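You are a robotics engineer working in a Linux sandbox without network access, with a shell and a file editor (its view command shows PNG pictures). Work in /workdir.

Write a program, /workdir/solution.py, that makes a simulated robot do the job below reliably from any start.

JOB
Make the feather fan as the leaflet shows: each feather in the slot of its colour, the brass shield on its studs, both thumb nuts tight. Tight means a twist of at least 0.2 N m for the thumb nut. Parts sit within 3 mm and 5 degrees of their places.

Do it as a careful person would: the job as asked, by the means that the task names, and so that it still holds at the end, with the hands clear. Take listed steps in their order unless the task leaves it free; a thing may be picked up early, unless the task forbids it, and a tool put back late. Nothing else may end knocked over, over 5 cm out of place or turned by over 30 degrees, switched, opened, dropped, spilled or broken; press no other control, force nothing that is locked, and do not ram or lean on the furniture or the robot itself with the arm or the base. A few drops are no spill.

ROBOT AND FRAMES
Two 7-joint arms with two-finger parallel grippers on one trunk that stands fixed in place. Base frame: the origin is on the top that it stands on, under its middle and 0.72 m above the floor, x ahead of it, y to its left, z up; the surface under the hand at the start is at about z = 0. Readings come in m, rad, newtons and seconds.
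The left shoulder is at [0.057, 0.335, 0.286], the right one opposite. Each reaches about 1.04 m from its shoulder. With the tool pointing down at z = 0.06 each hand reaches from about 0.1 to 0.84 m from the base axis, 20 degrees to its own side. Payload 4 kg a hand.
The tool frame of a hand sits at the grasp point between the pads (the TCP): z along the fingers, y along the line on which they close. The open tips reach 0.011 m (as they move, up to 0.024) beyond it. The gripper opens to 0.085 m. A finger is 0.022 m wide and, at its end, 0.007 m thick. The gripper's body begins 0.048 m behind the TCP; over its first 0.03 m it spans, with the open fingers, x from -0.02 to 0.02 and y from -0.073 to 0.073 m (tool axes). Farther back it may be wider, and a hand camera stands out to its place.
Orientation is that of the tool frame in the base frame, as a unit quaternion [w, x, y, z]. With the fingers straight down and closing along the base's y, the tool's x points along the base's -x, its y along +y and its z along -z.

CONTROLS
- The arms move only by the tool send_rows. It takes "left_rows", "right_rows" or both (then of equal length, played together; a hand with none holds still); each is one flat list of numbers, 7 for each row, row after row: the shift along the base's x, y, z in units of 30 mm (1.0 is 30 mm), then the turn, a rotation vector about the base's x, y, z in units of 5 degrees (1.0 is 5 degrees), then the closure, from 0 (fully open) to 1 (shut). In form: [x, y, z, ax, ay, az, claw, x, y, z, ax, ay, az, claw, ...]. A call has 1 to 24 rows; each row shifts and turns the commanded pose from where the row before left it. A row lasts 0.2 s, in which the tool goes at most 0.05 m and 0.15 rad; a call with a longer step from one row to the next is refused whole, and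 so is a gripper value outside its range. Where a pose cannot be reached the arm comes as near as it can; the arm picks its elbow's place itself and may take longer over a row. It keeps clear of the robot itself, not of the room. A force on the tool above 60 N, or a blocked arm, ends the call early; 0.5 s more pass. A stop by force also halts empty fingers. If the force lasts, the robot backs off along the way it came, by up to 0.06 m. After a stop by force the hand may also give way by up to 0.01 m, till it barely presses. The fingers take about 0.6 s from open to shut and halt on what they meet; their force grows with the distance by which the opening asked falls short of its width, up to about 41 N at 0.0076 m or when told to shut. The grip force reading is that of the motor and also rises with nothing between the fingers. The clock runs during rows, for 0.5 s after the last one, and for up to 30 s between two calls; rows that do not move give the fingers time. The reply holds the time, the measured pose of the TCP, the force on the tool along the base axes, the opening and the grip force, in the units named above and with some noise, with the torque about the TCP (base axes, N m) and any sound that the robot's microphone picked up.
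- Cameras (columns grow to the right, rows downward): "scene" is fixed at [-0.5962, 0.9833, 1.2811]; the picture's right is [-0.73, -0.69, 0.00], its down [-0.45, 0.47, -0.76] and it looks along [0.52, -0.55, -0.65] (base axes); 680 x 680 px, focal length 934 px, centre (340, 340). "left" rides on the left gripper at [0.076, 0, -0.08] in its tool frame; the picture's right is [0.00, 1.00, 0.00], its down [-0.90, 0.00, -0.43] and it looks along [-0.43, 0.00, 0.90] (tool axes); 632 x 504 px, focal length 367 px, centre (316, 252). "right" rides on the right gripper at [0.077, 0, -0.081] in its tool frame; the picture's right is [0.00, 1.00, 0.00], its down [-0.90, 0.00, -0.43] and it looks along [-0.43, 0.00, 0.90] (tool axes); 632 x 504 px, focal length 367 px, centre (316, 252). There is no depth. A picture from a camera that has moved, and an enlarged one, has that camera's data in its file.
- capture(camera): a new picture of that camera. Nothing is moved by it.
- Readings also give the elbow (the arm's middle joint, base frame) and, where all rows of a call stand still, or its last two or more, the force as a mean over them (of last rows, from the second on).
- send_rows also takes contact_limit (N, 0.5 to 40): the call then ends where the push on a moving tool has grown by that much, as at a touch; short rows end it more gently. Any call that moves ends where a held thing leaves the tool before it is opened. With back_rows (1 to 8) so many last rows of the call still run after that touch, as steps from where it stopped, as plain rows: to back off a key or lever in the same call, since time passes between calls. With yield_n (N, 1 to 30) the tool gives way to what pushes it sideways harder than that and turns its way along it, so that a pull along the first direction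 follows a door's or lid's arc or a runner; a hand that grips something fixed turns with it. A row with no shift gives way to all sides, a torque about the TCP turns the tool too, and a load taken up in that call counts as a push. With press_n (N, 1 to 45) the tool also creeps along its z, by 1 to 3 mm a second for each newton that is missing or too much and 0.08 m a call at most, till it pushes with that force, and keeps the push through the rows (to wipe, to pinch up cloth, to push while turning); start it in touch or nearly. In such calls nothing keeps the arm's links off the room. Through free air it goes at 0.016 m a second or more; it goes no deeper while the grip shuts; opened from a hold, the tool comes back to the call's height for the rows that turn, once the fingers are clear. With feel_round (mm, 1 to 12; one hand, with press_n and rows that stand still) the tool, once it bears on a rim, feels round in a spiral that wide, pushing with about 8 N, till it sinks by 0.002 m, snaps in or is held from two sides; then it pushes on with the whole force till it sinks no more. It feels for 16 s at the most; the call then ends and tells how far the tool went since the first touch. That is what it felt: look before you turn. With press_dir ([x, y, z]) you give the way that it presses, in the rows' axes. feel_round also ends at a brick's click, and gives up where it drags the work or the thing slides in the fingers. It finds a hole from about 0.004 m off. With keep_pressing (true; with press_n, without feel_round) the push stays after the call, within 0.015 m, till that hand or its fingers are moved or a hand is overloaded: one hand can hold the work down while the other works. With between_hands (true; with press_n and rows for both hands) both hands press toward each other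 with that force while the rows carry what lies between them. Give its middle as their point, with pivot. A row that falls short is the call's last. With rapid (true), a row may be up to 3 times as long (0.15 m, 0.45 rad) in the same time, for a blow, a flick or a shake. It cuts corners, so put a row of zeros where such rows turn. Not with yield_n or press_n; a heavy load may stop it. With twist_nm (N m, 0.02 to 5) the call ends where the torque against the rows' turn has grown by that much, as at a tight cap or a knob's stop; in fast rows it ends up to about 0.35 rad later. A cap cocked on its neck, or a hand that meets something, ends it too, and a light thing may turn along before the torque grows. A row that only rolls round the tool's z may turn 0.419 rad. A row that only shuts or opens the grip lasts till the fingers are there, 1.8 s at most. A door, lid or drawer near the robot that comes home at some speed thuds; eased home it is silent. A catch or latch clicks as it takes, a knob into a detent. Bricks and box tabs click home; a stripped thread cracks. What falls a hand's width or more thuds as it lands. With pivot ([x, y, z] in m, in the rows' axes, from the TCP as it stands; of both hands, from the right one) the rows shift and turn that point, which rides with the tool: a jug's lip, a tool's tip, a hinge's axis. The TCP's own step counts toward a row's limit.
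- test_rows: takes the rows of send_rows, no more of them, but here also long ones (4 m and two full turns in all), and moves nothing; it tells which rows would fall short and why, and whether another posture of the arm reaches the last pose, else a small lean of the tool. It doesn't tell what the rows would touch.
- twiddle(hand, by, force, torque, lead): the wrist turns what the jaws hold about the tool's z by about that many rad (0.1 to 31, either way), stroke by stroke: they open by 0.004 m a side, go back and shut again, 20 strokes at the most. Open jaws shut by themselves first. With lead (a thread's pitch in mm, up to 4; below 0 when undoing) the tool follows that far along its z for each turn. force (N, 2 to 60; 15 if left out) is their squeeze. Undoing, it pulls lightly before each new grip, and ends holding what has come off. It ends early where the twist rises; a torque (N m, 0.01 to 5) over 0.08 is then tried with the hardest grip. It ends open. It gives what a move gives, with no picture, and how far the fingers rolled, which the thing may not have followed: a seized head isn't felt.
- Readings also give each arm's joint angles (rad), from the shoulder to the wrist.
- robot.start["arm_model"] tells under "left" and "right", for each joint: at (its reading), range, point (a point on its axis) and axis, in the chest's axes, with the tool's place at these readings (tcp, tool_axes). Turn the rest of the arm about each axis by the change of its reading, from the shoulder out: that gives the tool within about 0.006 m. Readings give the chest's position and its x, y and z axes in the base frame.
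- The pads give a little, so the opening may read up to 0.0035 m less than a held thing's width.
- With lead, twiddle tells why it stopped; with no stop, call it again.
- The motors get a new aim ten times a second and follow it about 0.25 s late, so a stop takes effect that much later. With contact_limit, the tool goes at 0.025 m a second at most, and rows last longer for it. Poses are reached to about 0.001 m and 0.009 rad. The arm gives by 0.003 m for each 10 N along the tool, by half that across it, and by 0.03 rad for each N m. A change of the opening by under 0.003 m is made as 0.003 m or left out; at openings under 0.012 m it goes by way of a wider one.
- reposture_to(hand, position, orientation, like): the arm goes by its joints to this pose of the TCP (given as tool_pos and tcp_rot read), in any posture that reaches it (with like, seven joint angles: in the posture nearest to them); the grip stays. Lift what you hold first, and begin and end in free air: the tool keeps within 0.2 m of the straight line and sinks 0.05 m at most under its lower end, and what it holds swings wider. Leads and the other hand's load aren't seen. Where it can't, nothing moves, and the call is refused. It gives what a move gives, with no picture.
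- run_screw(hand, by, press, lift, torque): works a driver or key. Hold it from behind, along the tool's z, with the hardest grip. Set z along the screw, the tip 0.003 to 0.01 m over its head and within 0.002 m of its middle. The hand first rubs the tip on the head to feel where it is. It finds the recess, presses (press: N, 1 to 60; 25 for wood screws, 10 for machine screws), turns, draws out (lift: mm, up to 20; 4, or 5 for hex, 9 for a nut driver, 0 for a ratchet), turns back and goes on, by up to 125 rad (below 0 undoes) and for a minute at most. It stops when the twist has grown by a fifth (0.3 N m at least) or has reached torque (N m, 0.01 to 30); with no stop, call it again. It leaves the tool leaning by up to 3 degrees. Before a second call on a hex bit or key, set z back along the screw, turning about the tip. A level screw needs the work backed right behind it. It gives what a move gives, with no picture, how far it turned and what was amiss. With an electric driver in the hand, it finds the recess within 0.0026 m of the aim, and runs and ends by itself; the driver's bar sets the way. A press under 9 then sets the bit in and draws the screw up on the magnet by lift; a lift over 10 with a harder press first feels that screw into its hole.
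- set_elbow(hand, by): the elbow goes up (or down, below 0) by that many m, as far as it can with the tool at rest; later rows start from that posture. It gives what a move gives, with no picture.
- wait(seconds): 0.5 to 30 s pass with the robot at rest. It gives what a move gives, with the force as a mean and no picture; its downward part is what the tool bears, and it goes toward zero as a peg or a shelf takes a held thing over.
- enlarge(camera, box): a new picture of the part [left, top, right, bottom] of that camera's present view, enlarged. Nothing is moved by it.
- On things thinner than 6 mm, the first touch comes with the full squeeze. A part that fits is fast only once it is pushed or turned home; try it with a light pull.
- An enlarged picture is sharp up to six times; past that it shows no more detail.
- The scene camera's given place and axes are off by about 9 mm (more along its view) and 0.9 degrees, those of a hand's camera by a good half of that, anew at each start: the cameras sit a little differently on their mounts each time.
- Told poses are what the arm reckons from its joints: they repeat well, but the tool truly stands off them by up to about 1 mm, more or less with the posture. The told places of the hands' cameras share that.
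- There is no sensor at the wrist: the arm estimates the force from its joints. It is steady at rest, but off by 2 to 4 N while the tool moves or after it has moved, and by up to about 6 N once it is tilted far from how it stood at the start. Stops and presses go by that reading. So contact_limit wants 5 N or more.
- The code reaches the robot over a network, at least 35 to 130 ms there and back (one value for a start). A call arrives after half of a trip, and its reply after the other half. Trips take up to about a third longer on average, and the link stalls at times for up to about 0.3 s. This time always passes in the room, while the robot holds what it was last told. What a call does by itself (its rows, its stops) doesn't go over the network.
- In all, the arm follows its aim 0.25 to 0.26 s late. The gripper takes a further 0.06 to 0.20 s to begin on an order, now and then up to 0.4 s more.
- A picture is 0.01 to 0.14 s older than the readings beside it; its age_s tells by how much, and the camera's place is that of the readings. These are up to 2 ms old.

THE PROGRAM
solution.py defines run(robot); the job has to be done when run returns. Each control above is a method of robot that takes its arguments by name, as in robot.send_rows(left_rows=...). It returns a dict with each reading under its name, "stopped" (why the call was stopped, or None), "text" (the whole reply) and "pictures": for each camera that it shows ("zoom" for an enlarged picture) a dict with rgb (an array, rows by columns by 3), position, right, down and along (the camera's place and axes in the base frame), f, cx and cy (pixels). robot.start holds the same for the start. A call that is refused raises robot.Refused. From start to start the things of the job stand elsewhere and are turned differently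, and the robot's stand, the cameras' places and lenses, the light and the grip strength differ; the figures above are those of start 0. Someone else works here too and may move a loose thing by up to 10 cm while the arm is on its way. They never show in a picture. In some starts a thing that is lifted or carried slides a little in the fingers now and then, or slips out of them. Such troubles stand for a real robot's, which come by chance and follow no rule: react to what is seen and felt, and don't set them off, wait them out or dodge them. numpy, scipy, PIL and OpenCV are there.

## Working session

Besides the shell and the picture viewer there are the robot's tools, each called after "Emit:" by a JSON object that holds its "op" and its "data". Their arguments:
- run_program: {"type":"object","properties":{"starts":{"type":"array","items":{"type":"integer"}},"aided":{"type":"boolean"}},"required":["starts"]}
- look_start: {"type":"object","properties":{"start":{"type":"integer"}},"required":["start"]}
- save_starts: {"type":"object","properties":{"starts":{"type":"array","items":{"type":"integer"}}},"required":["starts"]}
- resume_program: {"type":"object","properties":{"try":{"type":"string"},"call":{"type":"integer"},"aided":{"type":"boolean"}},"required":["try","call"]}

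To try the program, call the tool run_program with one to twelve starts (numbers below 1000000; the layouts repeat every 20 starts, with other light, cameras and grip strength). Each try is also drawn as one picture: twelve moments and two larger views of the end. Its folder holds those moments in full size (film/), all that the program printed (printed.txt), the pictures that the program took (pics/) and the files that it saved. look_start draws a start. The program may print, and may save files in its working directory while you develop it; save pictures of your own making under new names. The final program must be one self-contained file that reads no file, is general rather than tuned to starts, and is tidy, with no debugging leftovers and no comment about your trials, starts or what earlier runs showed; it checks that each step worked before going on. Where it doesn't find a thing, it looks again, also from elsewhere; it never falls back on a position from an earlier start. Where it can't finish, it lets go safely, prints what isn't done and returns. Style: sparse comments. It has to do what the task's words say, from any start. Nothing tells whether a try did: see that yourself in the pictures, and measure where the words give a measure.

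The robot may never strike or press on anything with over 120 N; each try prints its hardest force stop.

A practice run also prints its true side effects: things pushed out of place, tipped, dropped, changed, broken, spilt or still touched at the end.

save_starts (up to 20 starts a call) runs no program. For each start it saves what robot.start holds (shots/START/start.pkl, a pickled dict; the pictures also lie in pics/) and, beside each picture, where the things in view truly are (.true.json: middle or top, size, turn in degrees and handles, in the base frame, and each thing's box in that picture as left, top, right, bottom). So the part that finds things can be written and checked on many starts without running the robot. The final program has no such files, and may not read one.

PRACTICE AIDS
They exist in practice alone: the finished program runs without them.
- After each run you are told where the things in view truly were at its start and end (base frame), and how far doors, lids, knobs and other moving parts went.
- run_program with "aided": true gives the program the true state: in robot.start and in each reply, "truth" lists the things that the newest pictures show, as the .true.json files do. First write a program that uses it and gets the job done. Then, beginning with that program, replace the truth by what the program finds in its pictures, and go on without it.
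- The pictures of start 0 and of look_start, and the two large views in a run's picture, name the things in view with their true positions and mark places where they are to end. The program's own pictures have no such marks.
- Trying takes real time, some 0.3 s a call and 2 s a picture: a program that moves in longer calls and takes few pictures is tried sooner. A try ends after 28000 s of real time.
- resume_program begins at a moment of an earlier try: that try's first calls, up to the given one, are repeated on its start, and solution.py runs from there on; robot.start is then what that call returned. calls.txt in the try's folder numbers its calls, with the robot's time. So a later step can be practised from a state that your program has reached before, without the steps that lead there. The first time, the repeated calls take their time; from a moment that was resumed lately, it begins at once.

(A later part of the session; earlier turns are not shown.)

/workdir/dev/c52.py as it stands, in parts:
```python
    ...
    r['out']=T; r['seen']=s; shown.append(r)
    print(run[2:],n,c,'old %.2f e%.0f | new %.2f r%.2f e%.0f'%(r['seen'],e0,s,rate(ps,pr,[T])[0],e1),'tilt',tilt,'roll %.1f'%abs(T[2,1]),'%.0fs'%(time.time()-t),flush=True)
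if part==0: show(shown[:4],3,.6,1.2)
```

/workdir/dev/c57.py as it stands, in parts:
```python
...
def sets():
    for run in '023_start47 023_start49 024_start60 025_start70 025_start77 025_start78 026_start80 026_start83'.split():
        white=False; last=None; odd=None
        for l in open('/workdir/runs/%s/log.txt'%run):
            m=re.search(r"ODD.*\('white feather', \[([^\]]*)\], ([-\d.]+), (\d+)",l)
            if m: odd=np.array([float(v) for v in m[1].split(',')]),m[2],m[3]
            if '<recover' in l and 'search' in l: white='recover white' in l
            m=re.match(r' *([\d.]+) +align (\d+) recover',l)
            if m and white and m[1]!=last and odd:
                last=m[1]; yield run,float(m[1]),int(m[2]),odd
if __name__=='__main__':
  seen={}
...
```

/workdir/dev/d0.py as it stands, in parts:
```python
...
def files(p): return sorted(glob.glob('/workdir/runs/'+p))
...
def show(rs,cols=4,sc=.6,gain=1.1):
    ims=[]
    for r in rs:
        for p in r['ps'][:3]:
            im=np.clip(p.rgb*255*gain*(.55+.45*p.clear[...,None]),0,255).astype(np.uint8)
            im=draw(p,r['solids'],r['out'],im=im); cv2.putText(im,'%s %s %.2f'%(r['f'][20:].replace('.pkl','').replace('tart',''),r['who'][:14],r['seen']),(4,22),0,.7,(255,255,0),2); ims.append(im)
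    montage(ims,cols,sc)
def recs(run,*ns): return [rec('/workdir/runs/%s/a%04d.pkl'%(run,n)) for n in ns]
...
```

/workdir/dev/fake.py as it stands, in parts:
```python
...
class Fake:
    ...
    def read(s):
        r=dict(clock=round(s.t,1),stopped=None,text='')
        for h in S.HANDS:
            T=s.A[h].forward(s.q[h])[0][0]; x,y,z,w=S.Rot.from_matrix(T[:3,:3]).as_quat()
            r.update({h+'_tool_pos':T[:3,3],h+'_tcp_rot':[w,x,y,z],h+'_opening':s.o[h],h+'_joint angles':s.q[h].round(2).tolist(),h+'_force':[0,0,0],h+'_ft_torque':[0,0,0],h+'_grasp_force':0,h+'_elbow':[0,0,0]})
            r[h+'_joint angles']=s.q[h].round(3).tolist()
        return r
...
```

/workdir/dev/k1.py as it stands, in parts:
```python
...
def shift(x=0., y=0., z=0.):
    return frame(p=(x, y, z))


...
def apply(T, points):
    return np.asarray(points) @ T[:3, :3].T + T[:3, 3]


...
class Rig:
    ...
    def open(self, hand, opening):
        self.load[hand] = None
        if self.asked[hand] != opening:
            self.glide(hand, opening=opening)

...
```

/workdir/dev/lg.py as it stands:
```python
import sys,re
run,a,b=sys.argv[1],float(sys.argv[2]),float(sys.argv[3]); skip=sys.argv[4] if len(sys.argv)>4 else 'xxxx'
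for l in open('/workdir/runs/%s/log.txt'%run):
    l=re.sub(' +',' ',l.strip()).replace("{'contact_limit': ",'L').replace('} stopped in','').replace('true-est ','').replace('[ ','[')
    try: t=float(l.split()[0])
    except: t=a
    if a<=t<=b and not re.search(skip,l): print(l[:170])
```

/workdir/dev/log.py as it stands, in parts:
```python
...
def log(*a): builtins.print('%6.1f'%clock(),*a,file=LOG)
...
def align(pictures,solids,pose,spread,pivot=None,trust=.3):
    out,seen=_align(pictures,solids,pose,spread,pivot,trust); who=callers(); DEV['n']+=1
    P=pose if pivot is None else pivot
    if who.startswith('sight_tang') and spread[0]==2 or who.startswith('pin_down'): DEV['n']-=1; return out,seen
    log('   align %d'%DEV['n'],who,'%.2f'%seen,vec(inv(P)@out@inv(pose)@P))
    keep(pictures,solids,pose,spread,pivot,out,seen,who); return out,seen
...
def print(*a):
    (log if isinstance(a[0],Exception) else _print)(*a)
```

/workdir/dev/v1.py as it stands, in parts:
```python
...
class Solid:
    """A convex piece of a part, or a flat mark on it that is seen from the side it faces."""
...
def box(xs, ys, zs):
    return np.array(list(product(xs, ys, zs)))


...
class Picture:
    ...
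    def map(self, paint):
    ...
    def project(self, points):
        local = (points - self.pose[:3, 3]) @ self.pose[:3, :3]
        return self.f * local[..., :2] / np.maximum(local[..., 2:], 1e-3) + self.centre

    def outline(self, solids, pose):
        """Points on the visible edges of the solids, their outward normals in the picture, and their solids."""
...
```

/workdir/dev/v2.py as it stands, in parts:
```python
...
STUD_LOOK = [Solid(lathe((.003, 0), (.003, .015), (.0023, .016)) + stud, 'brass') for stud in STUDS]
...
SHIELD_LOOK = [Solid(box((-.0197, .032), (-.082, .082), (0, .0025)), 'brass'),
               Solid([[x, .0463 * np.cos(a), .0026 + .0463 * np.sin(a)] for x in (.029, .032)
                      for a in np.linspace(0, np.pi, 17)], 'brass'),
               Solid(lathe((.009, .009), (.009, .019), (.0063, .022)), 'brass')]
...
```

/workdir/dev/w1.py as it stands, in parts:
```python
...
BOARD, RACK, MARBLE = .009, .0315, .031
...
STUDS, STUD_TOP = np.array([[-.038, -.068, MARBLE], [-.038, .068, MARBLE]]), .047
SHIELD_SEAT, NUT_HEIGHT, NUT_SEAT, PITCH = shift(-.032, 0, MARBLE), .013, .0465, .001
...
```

```bash
cd /workdir/dev; python lg.py 027_start93 935 987 'search' | cut -c1-200; grep SURVEY ../runs/027_start91/log.txt | cut -c1-900; python lg.py 027_start91 0 110 | grep -i nut | cut -c1-200; python lg.py 027_start91 1189 1260 'search find_foot|REFUSED' | cut -c1-170 | head -20; cat > /tmp/a.py <<'E'
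exec(open('/workdir/dev/d0.py').read())
rs=recs('027_start93',176,177,178,179,180)
for r in rs: print(r['who'],r['seen'],[(t['centre'],t.get('tilt')) for t in r['truth'] if 'nut' in t['name']])
show(rs+recs('027_start93',183),3,.75)
E
python /tmp/a.py
```

```text
937.7 stop {'twist_nm': 0.45 row 6 (right hand): the torque grew by the amount asked; the commanded pose is F [0.2, 0.4, 1.7] o 0.0252
941.6 stop {'twist_nm': 0.45 row 6 (right hand): the torque grew by the amount asked; the commanded pose is F [0.6, 0.7, 0.2] o 0.0248
948.1 align 173 sight_nut<tighten 0.28 [0.7 0. 1.5 0. 0. 0. ]
948.1 align 174 sight_nut<tighten 0.28 [0.6 -0. -1.4 0. 0. 0. ]
948.1 align 175 sight_nut<tighten 0.28 [0.4 -0.2 -4.2 0. 0. 0. ]
948.1 nut gap 1.5 [([0.272, 0.016, 0.04], -88.0, 0)]
948.1 # start_nut call 451 real 2780
953.9 align 176 fetch<start_nut 0.51 [0.8 -1.8 -1. -0.4 0.2 -0.2]
958.0 align 177 fetch<start_nut 0.47 [1.2 0.3 -0.1 -0.2 0.1 -0. ]
962.1 seized right (60, 8) 0.0252 36.4
964.8 fetched thumb nut right (60, 8) 0.0252
964.8 route right 1 0.14 m 0.5 rad x 0.24-0.26 z<0.11 q6 1.0 0.7
966.8 align 178 refit<start_nut 0.52 [0.1 -0.4 0.1 -0.2 0.8 -0. ]
966.8 align 179 sight_studs<start_nut 0.21 [-1.2 0.6 -0. 0. 0. 0.1]
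968.3 stop L6 row 7 ( F [-1.1, 0.1, 2.7] o 0.0252
983.7 felt [259.4 169.3 52.5 -0.1 -0.5 -17.6]
986.4 align 180 sight_nut<start_nut 0.20 [-0.6 0.6 -0.2 0. 0. 0. ]
986.4 align 181 sight_nut<start_nut 0.20 [-0.5 0.3 -3. 0. 0. 0. ]
986.4 align 182 sight_nut<start_nut 0.21 [-0.6 0.2 -5.8 0. 0. 0. ]
986.4 nut gap 0.2 [([0.259, 0.172, 0.039], -103.0, 15)]
986.4 # tighten call 469 real 2897
  98.5 SURVEY foot [310.7  85.6   0.    0.    0.   -0.2] [array([-5.7,  4.1, 10.1,  0. ,  0.3, -0.1]), array([ 2.6,  0.9, -1.6, -0.1,  0.2,  0.2])] [('red', 299.0, 391.0), ('red', 300.0, 328.0), ('green', 380.0, 360.0), ('green', 378.0, 420.0), ('brown', 299.0, 267.0), ('brown', 378.0, 298.0), ('yellow', 299.0, -296.0), ('yellow', 381.0, -264.0), ('blue', 299.0, -358.0), ('blue', 300.0, -233.0), ('white', 380.0, -326.0)] [299.2 391.1  31.5   0.    0.   -0.2] {'shield': [], 'thumb nut': []}
98.5 search find_nuts<seek brass [('0.62', 217, 270, 13), ('0.61', 217, 342, 14), ('0.55', 375, 320, 43), ('0.54', 381, 334, 30)]
98.5 align 15 find_nuts<seek 0.26 [-0.7 0.5 0.6 0. 0. 0. ]
98.5 align 16 find_nuts<seek 0.25 [-0.5 0.6 0.6 0. 0. 0. ]
98.5 align 17 find_nuts<seek 0.13 [1.7 0.2 0.3 0. 0. 0. ]
98.5 align 18 find_nuts<seek 0.16 [0.1 0.2 0.3 0. 0. 0. ]
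1189.8 align 192 sight_dots<follow_foot 0.45 [-0.4 0.7 -0.6 0.1 0.1 -0.2]
1189.8 ODD [('feather board', [0.33, 0.0, 0.016], -90.0, 0)]
1189.8 # start_nut call 517 real 3179
1230.1 MISHAP go the left arm finds no way to [0.1 0.3 0.3] [0.0852, 0.0848]
1242.8 search find_nuts<seek brass [('0.81', 221, 327, 22), ('0.46', 271, 158, 39), ('0.44', 297, 159, 39), ('0.43', 302, 151, 24)]
1242.8 align 193 find_nuts<seek 0.46 [0.1 0.1 0.1 0. 0. 0. ]
1242.8 align 194 find_nuts<seek 0.19 [0. -0.2 -0.5 0. 0. 0. ]
1242.8 align 195 find_nuts<seek 0.15 [-0.1 -0.4 0.1 0. 0. 0. ]
1242.8 align 196 find_nuts<seek 0.14 [-0.5 0.5 0.4 0. 0. 0. ]
fetch<start_nut 0.50900143 [([0.272, 0.016, 0.04], 0), ([0.215, 0.34, 0.016], 0)]
fetch<start_nut 0.4736337 [([0.272, 0.016, 0.04], 0), ([0.215, 0.34, 0.016], 0)]
refit<start_nut 0.51523435 [([0.272, 0.016, 0.04], 0), ([0.26, 0.152, 0.087], 1)]
sight_studs<start_nut 0.2121627 [([0.272, 0.016, 0.04], 0), ([0.26, 0.152, 0.087], 1)]
sight_nut<start_nut 0.20369197 [([0.272, 0.016, 0.04], 0), ([0.259, 0.172, 0.039], 15)]
```

View /workdir/pics/m.png

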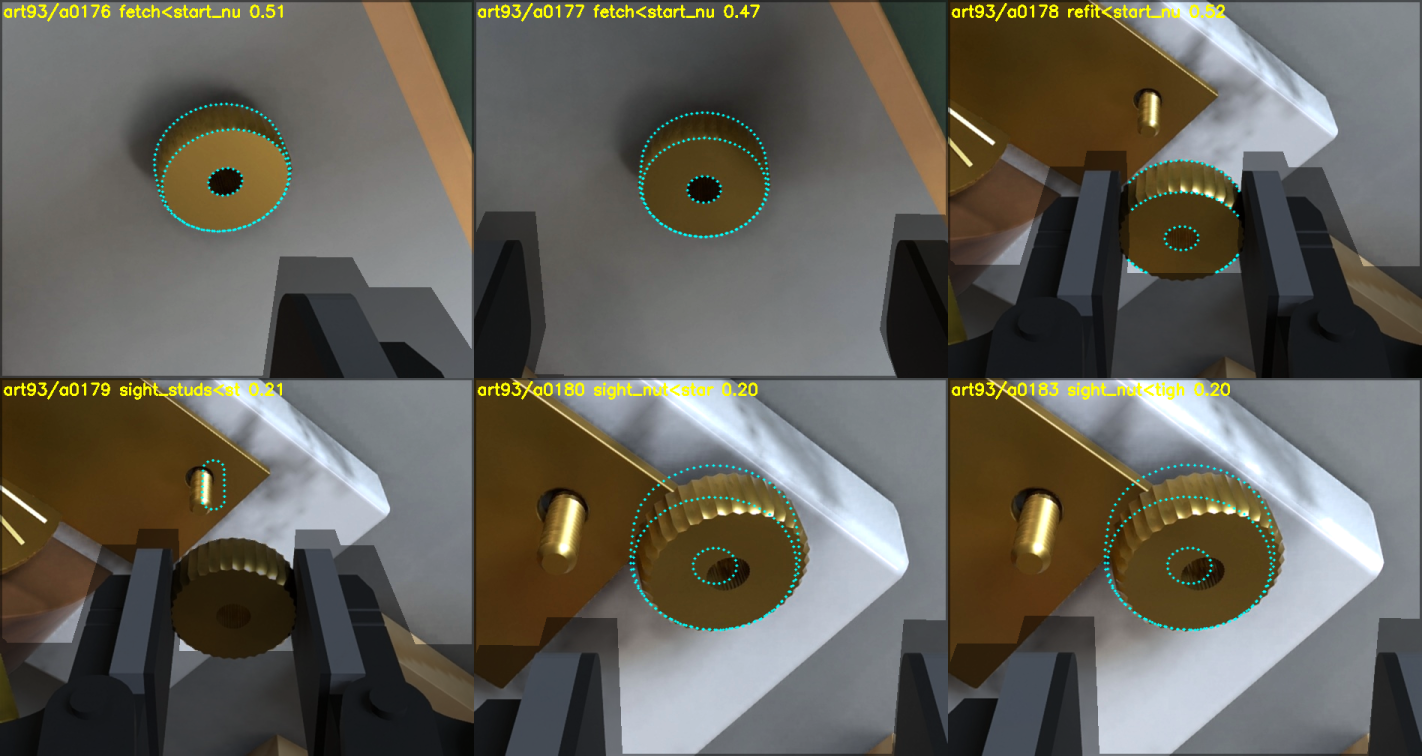

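```bash
cd /workdir/dev; cat > c58.py <<'E'
exec(open('d0.py').read())
import re
def alls(pat,runs):
    for d in files(runs):
        for l in open(d+'/log.txt'):
            m=re.match(r' *([\d.]+) +align (\d+) '+pat,l)
            if m: yield recs(os.path.basename(d),int(m[2]))[0]
SEATED=[Solid(apply(SHIELD_SEAT,s.points),s.paint,s.facing) for s in SHIELD_LOOK]
if __name__=='__main__':
  out=[]
  for r in alls('sight_studs<start_nut','02[57]_*'):
    n=int(r['solids'][0].points[:,1].mean()>0); stud=shift(*STUDS[n]); ps=r['ps']; P=r['pose']
    res=[]
    for dx,dy in ((0,0),(2,0),(-2,0),(0,2),(0,-2)):
        Q=shift(dx/1000,dy/1000)@P
        a,sa=align(ps,SEATED+[STUD_LOOK[n]],Q,(3,3,.3,0,0,1.5),Q@stud)
        b,sb=align(ps,[STUD_LOOK[n]]*2+SEATED[3+n:4+n],a,(.6,.6,.3,0,0,0),a@stud)
        res.append(((a@stud)[:2,3]-(P@stud)[:2,3],(b@stud)[:2,3]-(P@stud)[:2,3],sa,sb,a,b))
    A=np.array([x[0] for x in res])*1000; B=np.array([x[1] for x in res])*1000
    print(r['f'][14:],n,'old %.2f'%r['seen'],((r['out']@stud-P@stud)[:2,3]*1000).round(1),'A %.2f'%res[0][2],A[0].round(1),'sc %.1f'%np.ptp(A,axis=0).max(),'B %.2f'%res[0][3],B[0].round(1),'sc %.1f'%np.ptp(B,axis=0).max())
    r['out']=res[0][5]; r['solids']=[STUD_LOOK[n]]; r['A']=res[0][4]; out.append(r)
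  ims=[]
  for r in out:
    p=r['ps'][0]; im=np.clip(p.rgb*255*1.3,0,255).astype(np.uint8); c=p.project(apply(r['out'],r['solids'][0].points.mean(0))).astype(int)
    im=cv2.resize(cv2.getRectSubPix(im,(100,100),tuple(map(float,c))),None,fx=2,fy=2,interpolation=cv2.INTER_CUBIC)
    for u in p.project(p.outline(r['solids'],r['out'])[0]): cv2.circle(im,tuple((((u-c+49.5)*2+.5)*16).astype(int)),14,(0,255,255),-1,cv2.LINE_AA,4)
    cv2.putText(im,r['f'][23:-4].replace('tart',''),(2,12),0,.45,(255,255,255),1); ims.append(im)
  while len(ims)%8: ims.append(ims[0]*0)
  cv2.imwrite('/workdir/pics/m.png',np.vstack([np.hstack(ims[i:i+8]) for i in range(0,len(ims),8)])[...,::-1])
E
python c58.py
```

```text
025_start67/a0193.pkl 0 old 0.37 [0.6 0.2] A 0.45 [1.6 0.7] sc 0.0 B 0.42 [1.5 0.8] sc 0.0
025_start67/a0215.pkl 1 old 0.33 [ 0.9 -0.5] A 0.37 [ 1. -1.] sc 0.6 B 0.41 [ 1.  -0.6] sc 0.1
025_start68/a0156.pkl 0 old 0.32 [0.4 0.5] A 0.47 [2.1 1.6] sc 0.1 B 0.39 [1.9 1.5] sc 0.0
025_start68/a0178.pkl 1 old 0.28 [ 0.5 -0. ] A 0.31 [2.2 1.2] sc 0.3 B 0.37 [2.5 1.5] sc 0.6
025_start69/a0156.pkl 0 old 0.23 [ 0.1 -0. ] A 0.48 [3.3 2.4] sc 0.1 B 0.36 [2.7 2.1] sc 0.0
025_start69/a0181.pkl 1 old 0.28 [ 0.8 -0.4] A 0.32 [2.7 0.7] sc 1.4 B 0.39 [2.6 1.1] sc 0.2
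025_start70/a0188.pkl 0 old 0.33 [0.7 0.1] A 0.49 [2. 1.] sc 0.0 B 0.38 [1.8 0.9] sc 0.0
025_start70/a0210.pkl 1 old 0.26 [0.7 0. ] A 0.34 [ 2.3 -0.1] sc 0.1 B 0.29 [ 2.1 -0.2] sc 0.1
025_start71/a0160.pkl 0 old 0.29 [0.3 0.1] A 0.44 [2.8 0.4] sc 0.0 B 0.34 [1.9 1.1] sc 0.0
025_start71/a0182.pkl 1 old 0.29 [ 0.9 -0.1] A 0.35 [ 3.5 -0.8] sc 0.0 B 0.26 [ 3.4 -0.9] sc 0.0
025_start72/a0158.pkl 0 old 0.25 [0.1 0.2] A 0.46 [3.1 1.7] sc 0.1 B 0.38 [2.3 1.7] sc 0.0
025_start72/a0160.pkl 0 old 0.17 [-0.  -0.4] A 0.44 [0.9 2.6] sc 0.0 B 0.38 [0.1 2.6] sc 0.1
025_start72/a0182.pkl 1 old 0.19 [-0.4 -0. ] A 0.34 [2.2 1.7] sc 0.1 B 0.27 [1.9 1.9] sc 0.0
027_start100/a0156.pkl 0 old 0.26 [ 0.  -0.2] A 0.43 [2.4 0.5] sc 0.0 B 0.36 [1.6 0.8] sc 0.1
027_start100/a0181.pkl 1 old 0.27 [ 0.  -0.3] A 0.33 [ 2.6 -1.2] sc 1.7 B 0.25 [ 2.7 -1.4] sc 1.8
027_start101/a0197.pkl 0 old 0.38 [ 0.5 -0. ] A 0.47 [1.9 1. ] sc 0.5 B 0.37 [1.9 1.1] sc 0.0
027_start101/a0222.pkl 1 old 0.29 [ 0.9 -0.5] A 0.37 [2.3 0.3] sc 0.1 B 0.41 [2.5 0.8] sc 0.0
027_start102/a0158.pkl 0 old 0.32 [0.3 0.1] A 0.44 [2.8 1.6] sc 0.0 B 0.42 [2.5 1.5] sc 0.0
027_start102/a0180.pkl 1 old 0.28 [ 0.3 -0. ] A 0.38 [1.1 0.4] sc 0.0 B 0.32 [0.9 0.4] sc 0.0
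027_start91/a0171.pkl 0 old 0.32 [0.1 0. ] A 0.41 [0.8 0.5] sc 1.6 B 0.34 [1.  0.6] sc 1.3
027_start91/a0200.pkl 1 old 0.30 [-0.7  1.2] A 0.36 [0.2 1.9] sc 0.0 B 0.38 [0.7 2.2] sc 0.0
027_start92/a0161.pkl 0 old 0.37 [ 0.4 -0.6] A 0.51 [ 0.9 -0.2] sc 0.0 B 0.39 [1.2 0. ] sc 0.1
027_start92/a0183.pkl 1 old 0.25 [ 1.2 -0.2] A 0.38 [ 1.1 -1.9] sc 1.1 B 0.36 [ 1.1 -2. ] sc 1.0
027_start93/a0157.pkl 0 old 0.36 [ 0.6 -0.4] A 0.49 [ 2.  -0.2] sc 0.0 B 0.42 [1.5 0.2] sc 0.0
027_start93/a0179.pkl 1 old 0.21 [-1.3  0.6] A 0.37 [ 3.5 -1.1] sc 0.0 B 0.33 [ 3.5 -1. ] sc 0.0
027_start94/a0159.pkl 0 old 0.35 [-0.6 -0.5] A 0.47 [1.9 0.3] sc 0.0 B 0.36 [1.  0.8] sc 0.0
027_start94/a0181.pkl 1 old 0.24 [ 0.5 -0. ] A 0.34 [ 0.6 -1.5] sc 0.0 B 0.39 [ 0.7 -1.2] sc 0.0
027_start95/a0155.pkl 0 old 0.28 [0.2 0.1] A 0.40 [2.2 1.7] sc 1.2 B 0.36 [2.1 1.5] sc 0.1
027_start95/a0177.pkl 1 old 0.26 [ 0.3 -0.3] A 0.34 [2.2 1. ] sc 0.1 B 0.34 [2.3 1.2] sc 0.0
027_start96/a0173.pkl 0 old 0.37 [ 0.3 -0.2] A 0.45 [1.2 2.1] sc 0.0 B 0.23 [1. 2.] sc 0.0
027_start96/a0195.pkl 1 old 0.32 [ 1.2 -0.5] A 0.34 [2.7 0.4] sc 0.1 B 0.33 [2.7 0.8] sc 0.1
027_start97/a0241.pkl 0 old 0.36 [0. 1.] A 0.49 [0.6 1.4] sc 0.0 B 0.41 [0.3 1.2] sc 0.0
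027_start97/a0263.pkl 1 old 0.24 [-0.7  1.2] A 0.35 [1.  2.5] sc 0.1 B 0.35 [0.9 2.5] sc 0.0
027_start98/a0190.pkl 0 old 0.33 [ 0.8 -0.4] A 0.49 [2.  0.6] sc 0.0 B 0.37 [1.9 0.4] sc 0.0
027_start98/a0215.pkl 1 old 0.29 [ 0.5 -0.1] A 0.31 [ 1.6 -0.5] sc 0.3 B 0.36 [0.8 0. ] sc 0.6
027_start99/a0156.pkl 0 old 0.37 [ 0.1 -0.5] A 0.45 [1.9 1.8] sc 0.9 B 0.36 [1.9 0.8] sc 0.1
027_start99/a0178.pkl 1 old 0.29 [ 1.1 -0.5] A 0.33 [1.4 0.6] sc 1.4 B 0.33 [1.  0.8] sc 1.1
```

View /workdir/pics/m.png

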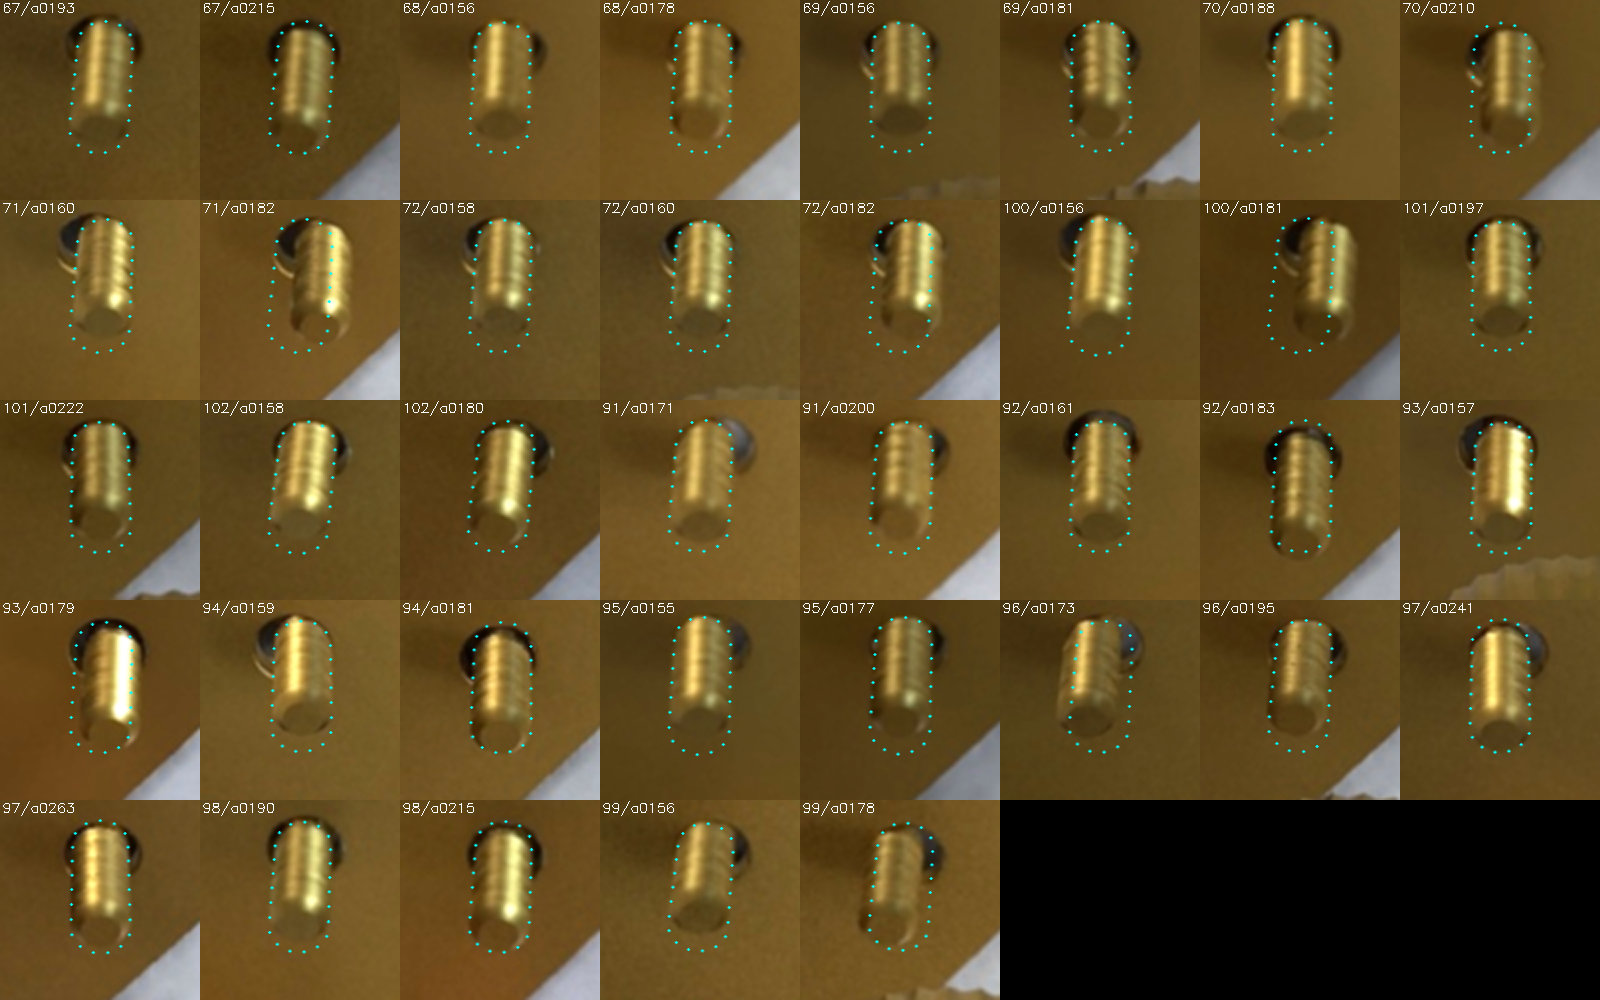

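```bash
cd /workdir/dev; python - <<'E'
s=open('c58.py').read()
s=s.replace("a,sa=align(ps,SEATED+[STUD_LOOK[n]],Q,(3,3,.3,0,0,1.5),Q@stud)","a,sa=align(ps,MARB+[STUD_LOOK[n]],Q,(2.5,2.5,.3,0,0,.7),Q@stud)")
s=s.replace("b,sb=align(ps,[STUD_LOOK[n]]*2+SEATED[3+n:4+n],a,(.6,.6,.3,0,0,0),a@stud)","b,sb=align(ps,[STUD_LOOK[n]]*2,a,(.6,.6,.3,0,0,0),a@stud)")
s=s.replace("if __name__","MARB=[Solid(box((-.065,.065),(-.12,.12),(BOARD,MARBLE-.001)),'white')]\nif __name__")
s=s.replace("r['out']=res[0][5]","r['out']=res[0][4]")
s=s.replace("print(r['f'][14:],n,","print(r['f'][23:-4],n,")
s+='''
  rs=[dict(r,solids=MARB+r['solids']) for r in out[22:28]]; im0=cv2.imread('/workdir/pics/m.png'); show(rs,3,.8); im1=cv2.imread('/workdir/pics/m.png'); cv2.imwrite('/workdir/pics/m2.png',im1); cv2.imwrite('/workdir/pics/m.png',im0)
'''
open('c59.py','w').write(s)
E
python c59.py | cut -c1-110
```

```text
67/a0193 0 old 0.37 [0.6 0.2] A 0.39 [1.5 0.8] sc 0.1 B 0.42 [1.5 0.8] sc 0.1
67/a0215 1 old 0.33 [ 0.9 -0.5] A 0.37 [ 1.8 -0.1] sc 0.9 B 0.40 [ 1.8 -0.1] sc 0.9
68/a0156 0 old 0.32 [0.4 0.5] A 0.38 [1.7 1.4] sc 4.4 B 0.39 [1.8 1.5] sc 4.5
68/a0178 1 old 0.28 [ 0.5 -0. ] A 0.30 [1.2 0.5] sc 3.9 B 0.37 [1.2 0.5] sc 3.9
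69/a0156 0 old 0.23 [ 0.1 -0. ] A 0.35 [1.7 1.1] sc 4.2 B 0.35 [1.2 0.9] sc 4.8
69/a0181 1 old 0.28 [ 0.8 -0.4] A 0.36 [2.4 1. ] sc 5.0 B 0.40 [2.5 1.1] sc 5.2
70/a0188 0 old 0.33 [0.7 0.1] A 0.40 [1.6 0.7] sc 0.1 B 0.38 [1.6 0.8] sc 0.0
70/a0210 1 old 0.26 [0.7 0. ] A 0.32 [2. 1.] sc 3.5 B 0.36 [2.1 1.1] sc 3.5
71/a0160 0 old 0.29 [0.3 0.1] A 0.37 [1.4 0.7] sc 1.2 B 0.36 [1.8 1. ] sc 1.0
71/a0182 1 old 0.29 [ 0.9 -0.1] A 0.37 [ 2.3 -0.4] sc 0.1 B 0.30 [ 2.4 -0.3] sc 0.0
72/a0158 0 old 0.25 [0.1 0.2] A 0.34 [1.6 1.2] sc 5.4 B 0.40 [2.  1.5] sc 5.5
72/a0160 0 old 0.17 [-0.  -0.4] A 0.36 [-0.1  2.5] sc 5.7 B 0.39 [-0.   2.6] sc 5.8
72/a0182 1 old 0.19 [-0.4 -0. ] A 0.33 [1.2 2.7] sc 5.8 B 0.41 [1.3 2.7] sc 5.9
100/a0156 0 old 0.26 [ 0.  -0.2] A 0.39 [1.5 0.6] sc 0.0 B 0.37 [1.4 0.7] sc 0.0
100/a0181 1 old 0.27 [ 0.  -0.3] A 0.32 [1.6 0.7] sc 4.9 B 0.33 [1.6 0.7] sc 5.1
101/a0197 0 old 0.38 [ 0.5 -0. ] A 0.40 [0.7 0.1] sc 0.7 B 0.43 [0.7 0.1] sc 0.1
101/a0222 1 old 0.29 [ 0.9 -0.5] A 0.37 [2.1 0.5] sc 3.1 B 0.42 [2.5 0.8] sc 3.4
102/a0158 0 old 0.32 [0.3 0.1] A 0.42 [2.3 1.4] sc 0.3 B 0.44 [2.4 1.4] sc 0.1
102/a0180 1 old 0.28 [ 0.3 -0. ] A 0.37 [1.6 0.9] sc 0.1 B 0.37 [1.7 0.9] sc 0.0
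91/a0171 0 old 0.32 [0.1 0. ] A 0.37 [1.1 0.6] sc 0.1 B 0.35 [1.1 0.6] sc 0.1
91/a0200 1 old 0.30 [-0.7  1.2] A 0.34 [0.8 2.2] sc 5.4 B 0.39 [0.8 2.3] sc 5.5
92/a0161 0 old 0.37 [ 0.4 -0.6] A 0.42 [1.3 0.1] sc 0.0 B 0.39 [1.3 0.1] sc 0.0
92/a0183 1 old 0.25 [ 1.2 -0.2] A 0.37 [ 2.9 -0.5] sc 0.9 B 0.40 [ 2.9 -0.5] sc 0.8
93/a0157 0 old 0.36 [ 0.6 -0.4] A 0.49 [1.5 0.2] sc 0.1 B 0.43 [1.5 0.3] sc 0.0
93/a0179 1 old 0.21 [-1.3  0.6] A 0.40 [3.4 0. ] sc 5.0 B 0.36 [3.4 0. ] sc 5.0
94/a0159 0 old 0.35 [-0.6 -0.5] A 0.44 [0.9 0.7] sc 0.0 B 0.38 [0.9 0.7] sc 0.0
94/a0181 1 old 0.24 [ 0.5 -0. ] A 0.33 [2.3 0.1] sc 4.8 B 0.40 [ 2.  -0.2] sc 4.9
95/a0155 0 old 0.28 [0.2 0.1] A 0.38 [1.9 1.4] sc 5.3 B 0.37 [2.  1.4] sc 5.4
95/a0177 1 old 0.26 [ 0.3 -0.3] A 0.31 [2.2 1.1] sc 4.4 B 0.34 [2.3 1.1] sc 4.5
96/a0173 0 old 0.37 [ 0.3 -0.2] A 0.37 [1.6 0.8] sc 4.3 B 0.38 [1.7 0.8] sc 4.3
96/a0195 1 old 0.32 [ 1.2 -0.5] A 0.30 [2.4 0.4] sc 3.7 B 0.32 [2.7 0.8] sc 4.0
97/a0241 0 old 0.36 [0. 1.] A 0.40 [0.9 1.7] sc 4.6 B 0.40 [1.3 2. ] sc 5.0
97/a0263 1 old 0.24 [-0.7  1.2] A 0.33 [1.4 3. ] sc 6.0 B 0.38 [1.5 2.9] sc 6.0
98/a0190 0 old 0.33 [ 0.8 -0.4] A 0.42 [1.8 0.3] sc 0.1 B 0.38 [1.8 0.3] sc 0.0
98/a0215 1 old 0.29 [ 0.5 -0.1] A 0.36 [1.9 0.9] sc 0.2 B 0.32 [1.9 0.9] sc 0.0
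99/a0156 0 old 0.37 [ 0.1 -0.5] A 0.37 [1.6 0.6] sc 0.1 B 0.36 [1.7 0.7] sc 0.0
99/a0178 1 old 0.29 [ 1.1 -0.5] A 0.35 [2.7 0.6] sc 4.3 B 0.35 [2.7 0.7] sc 4.2
```

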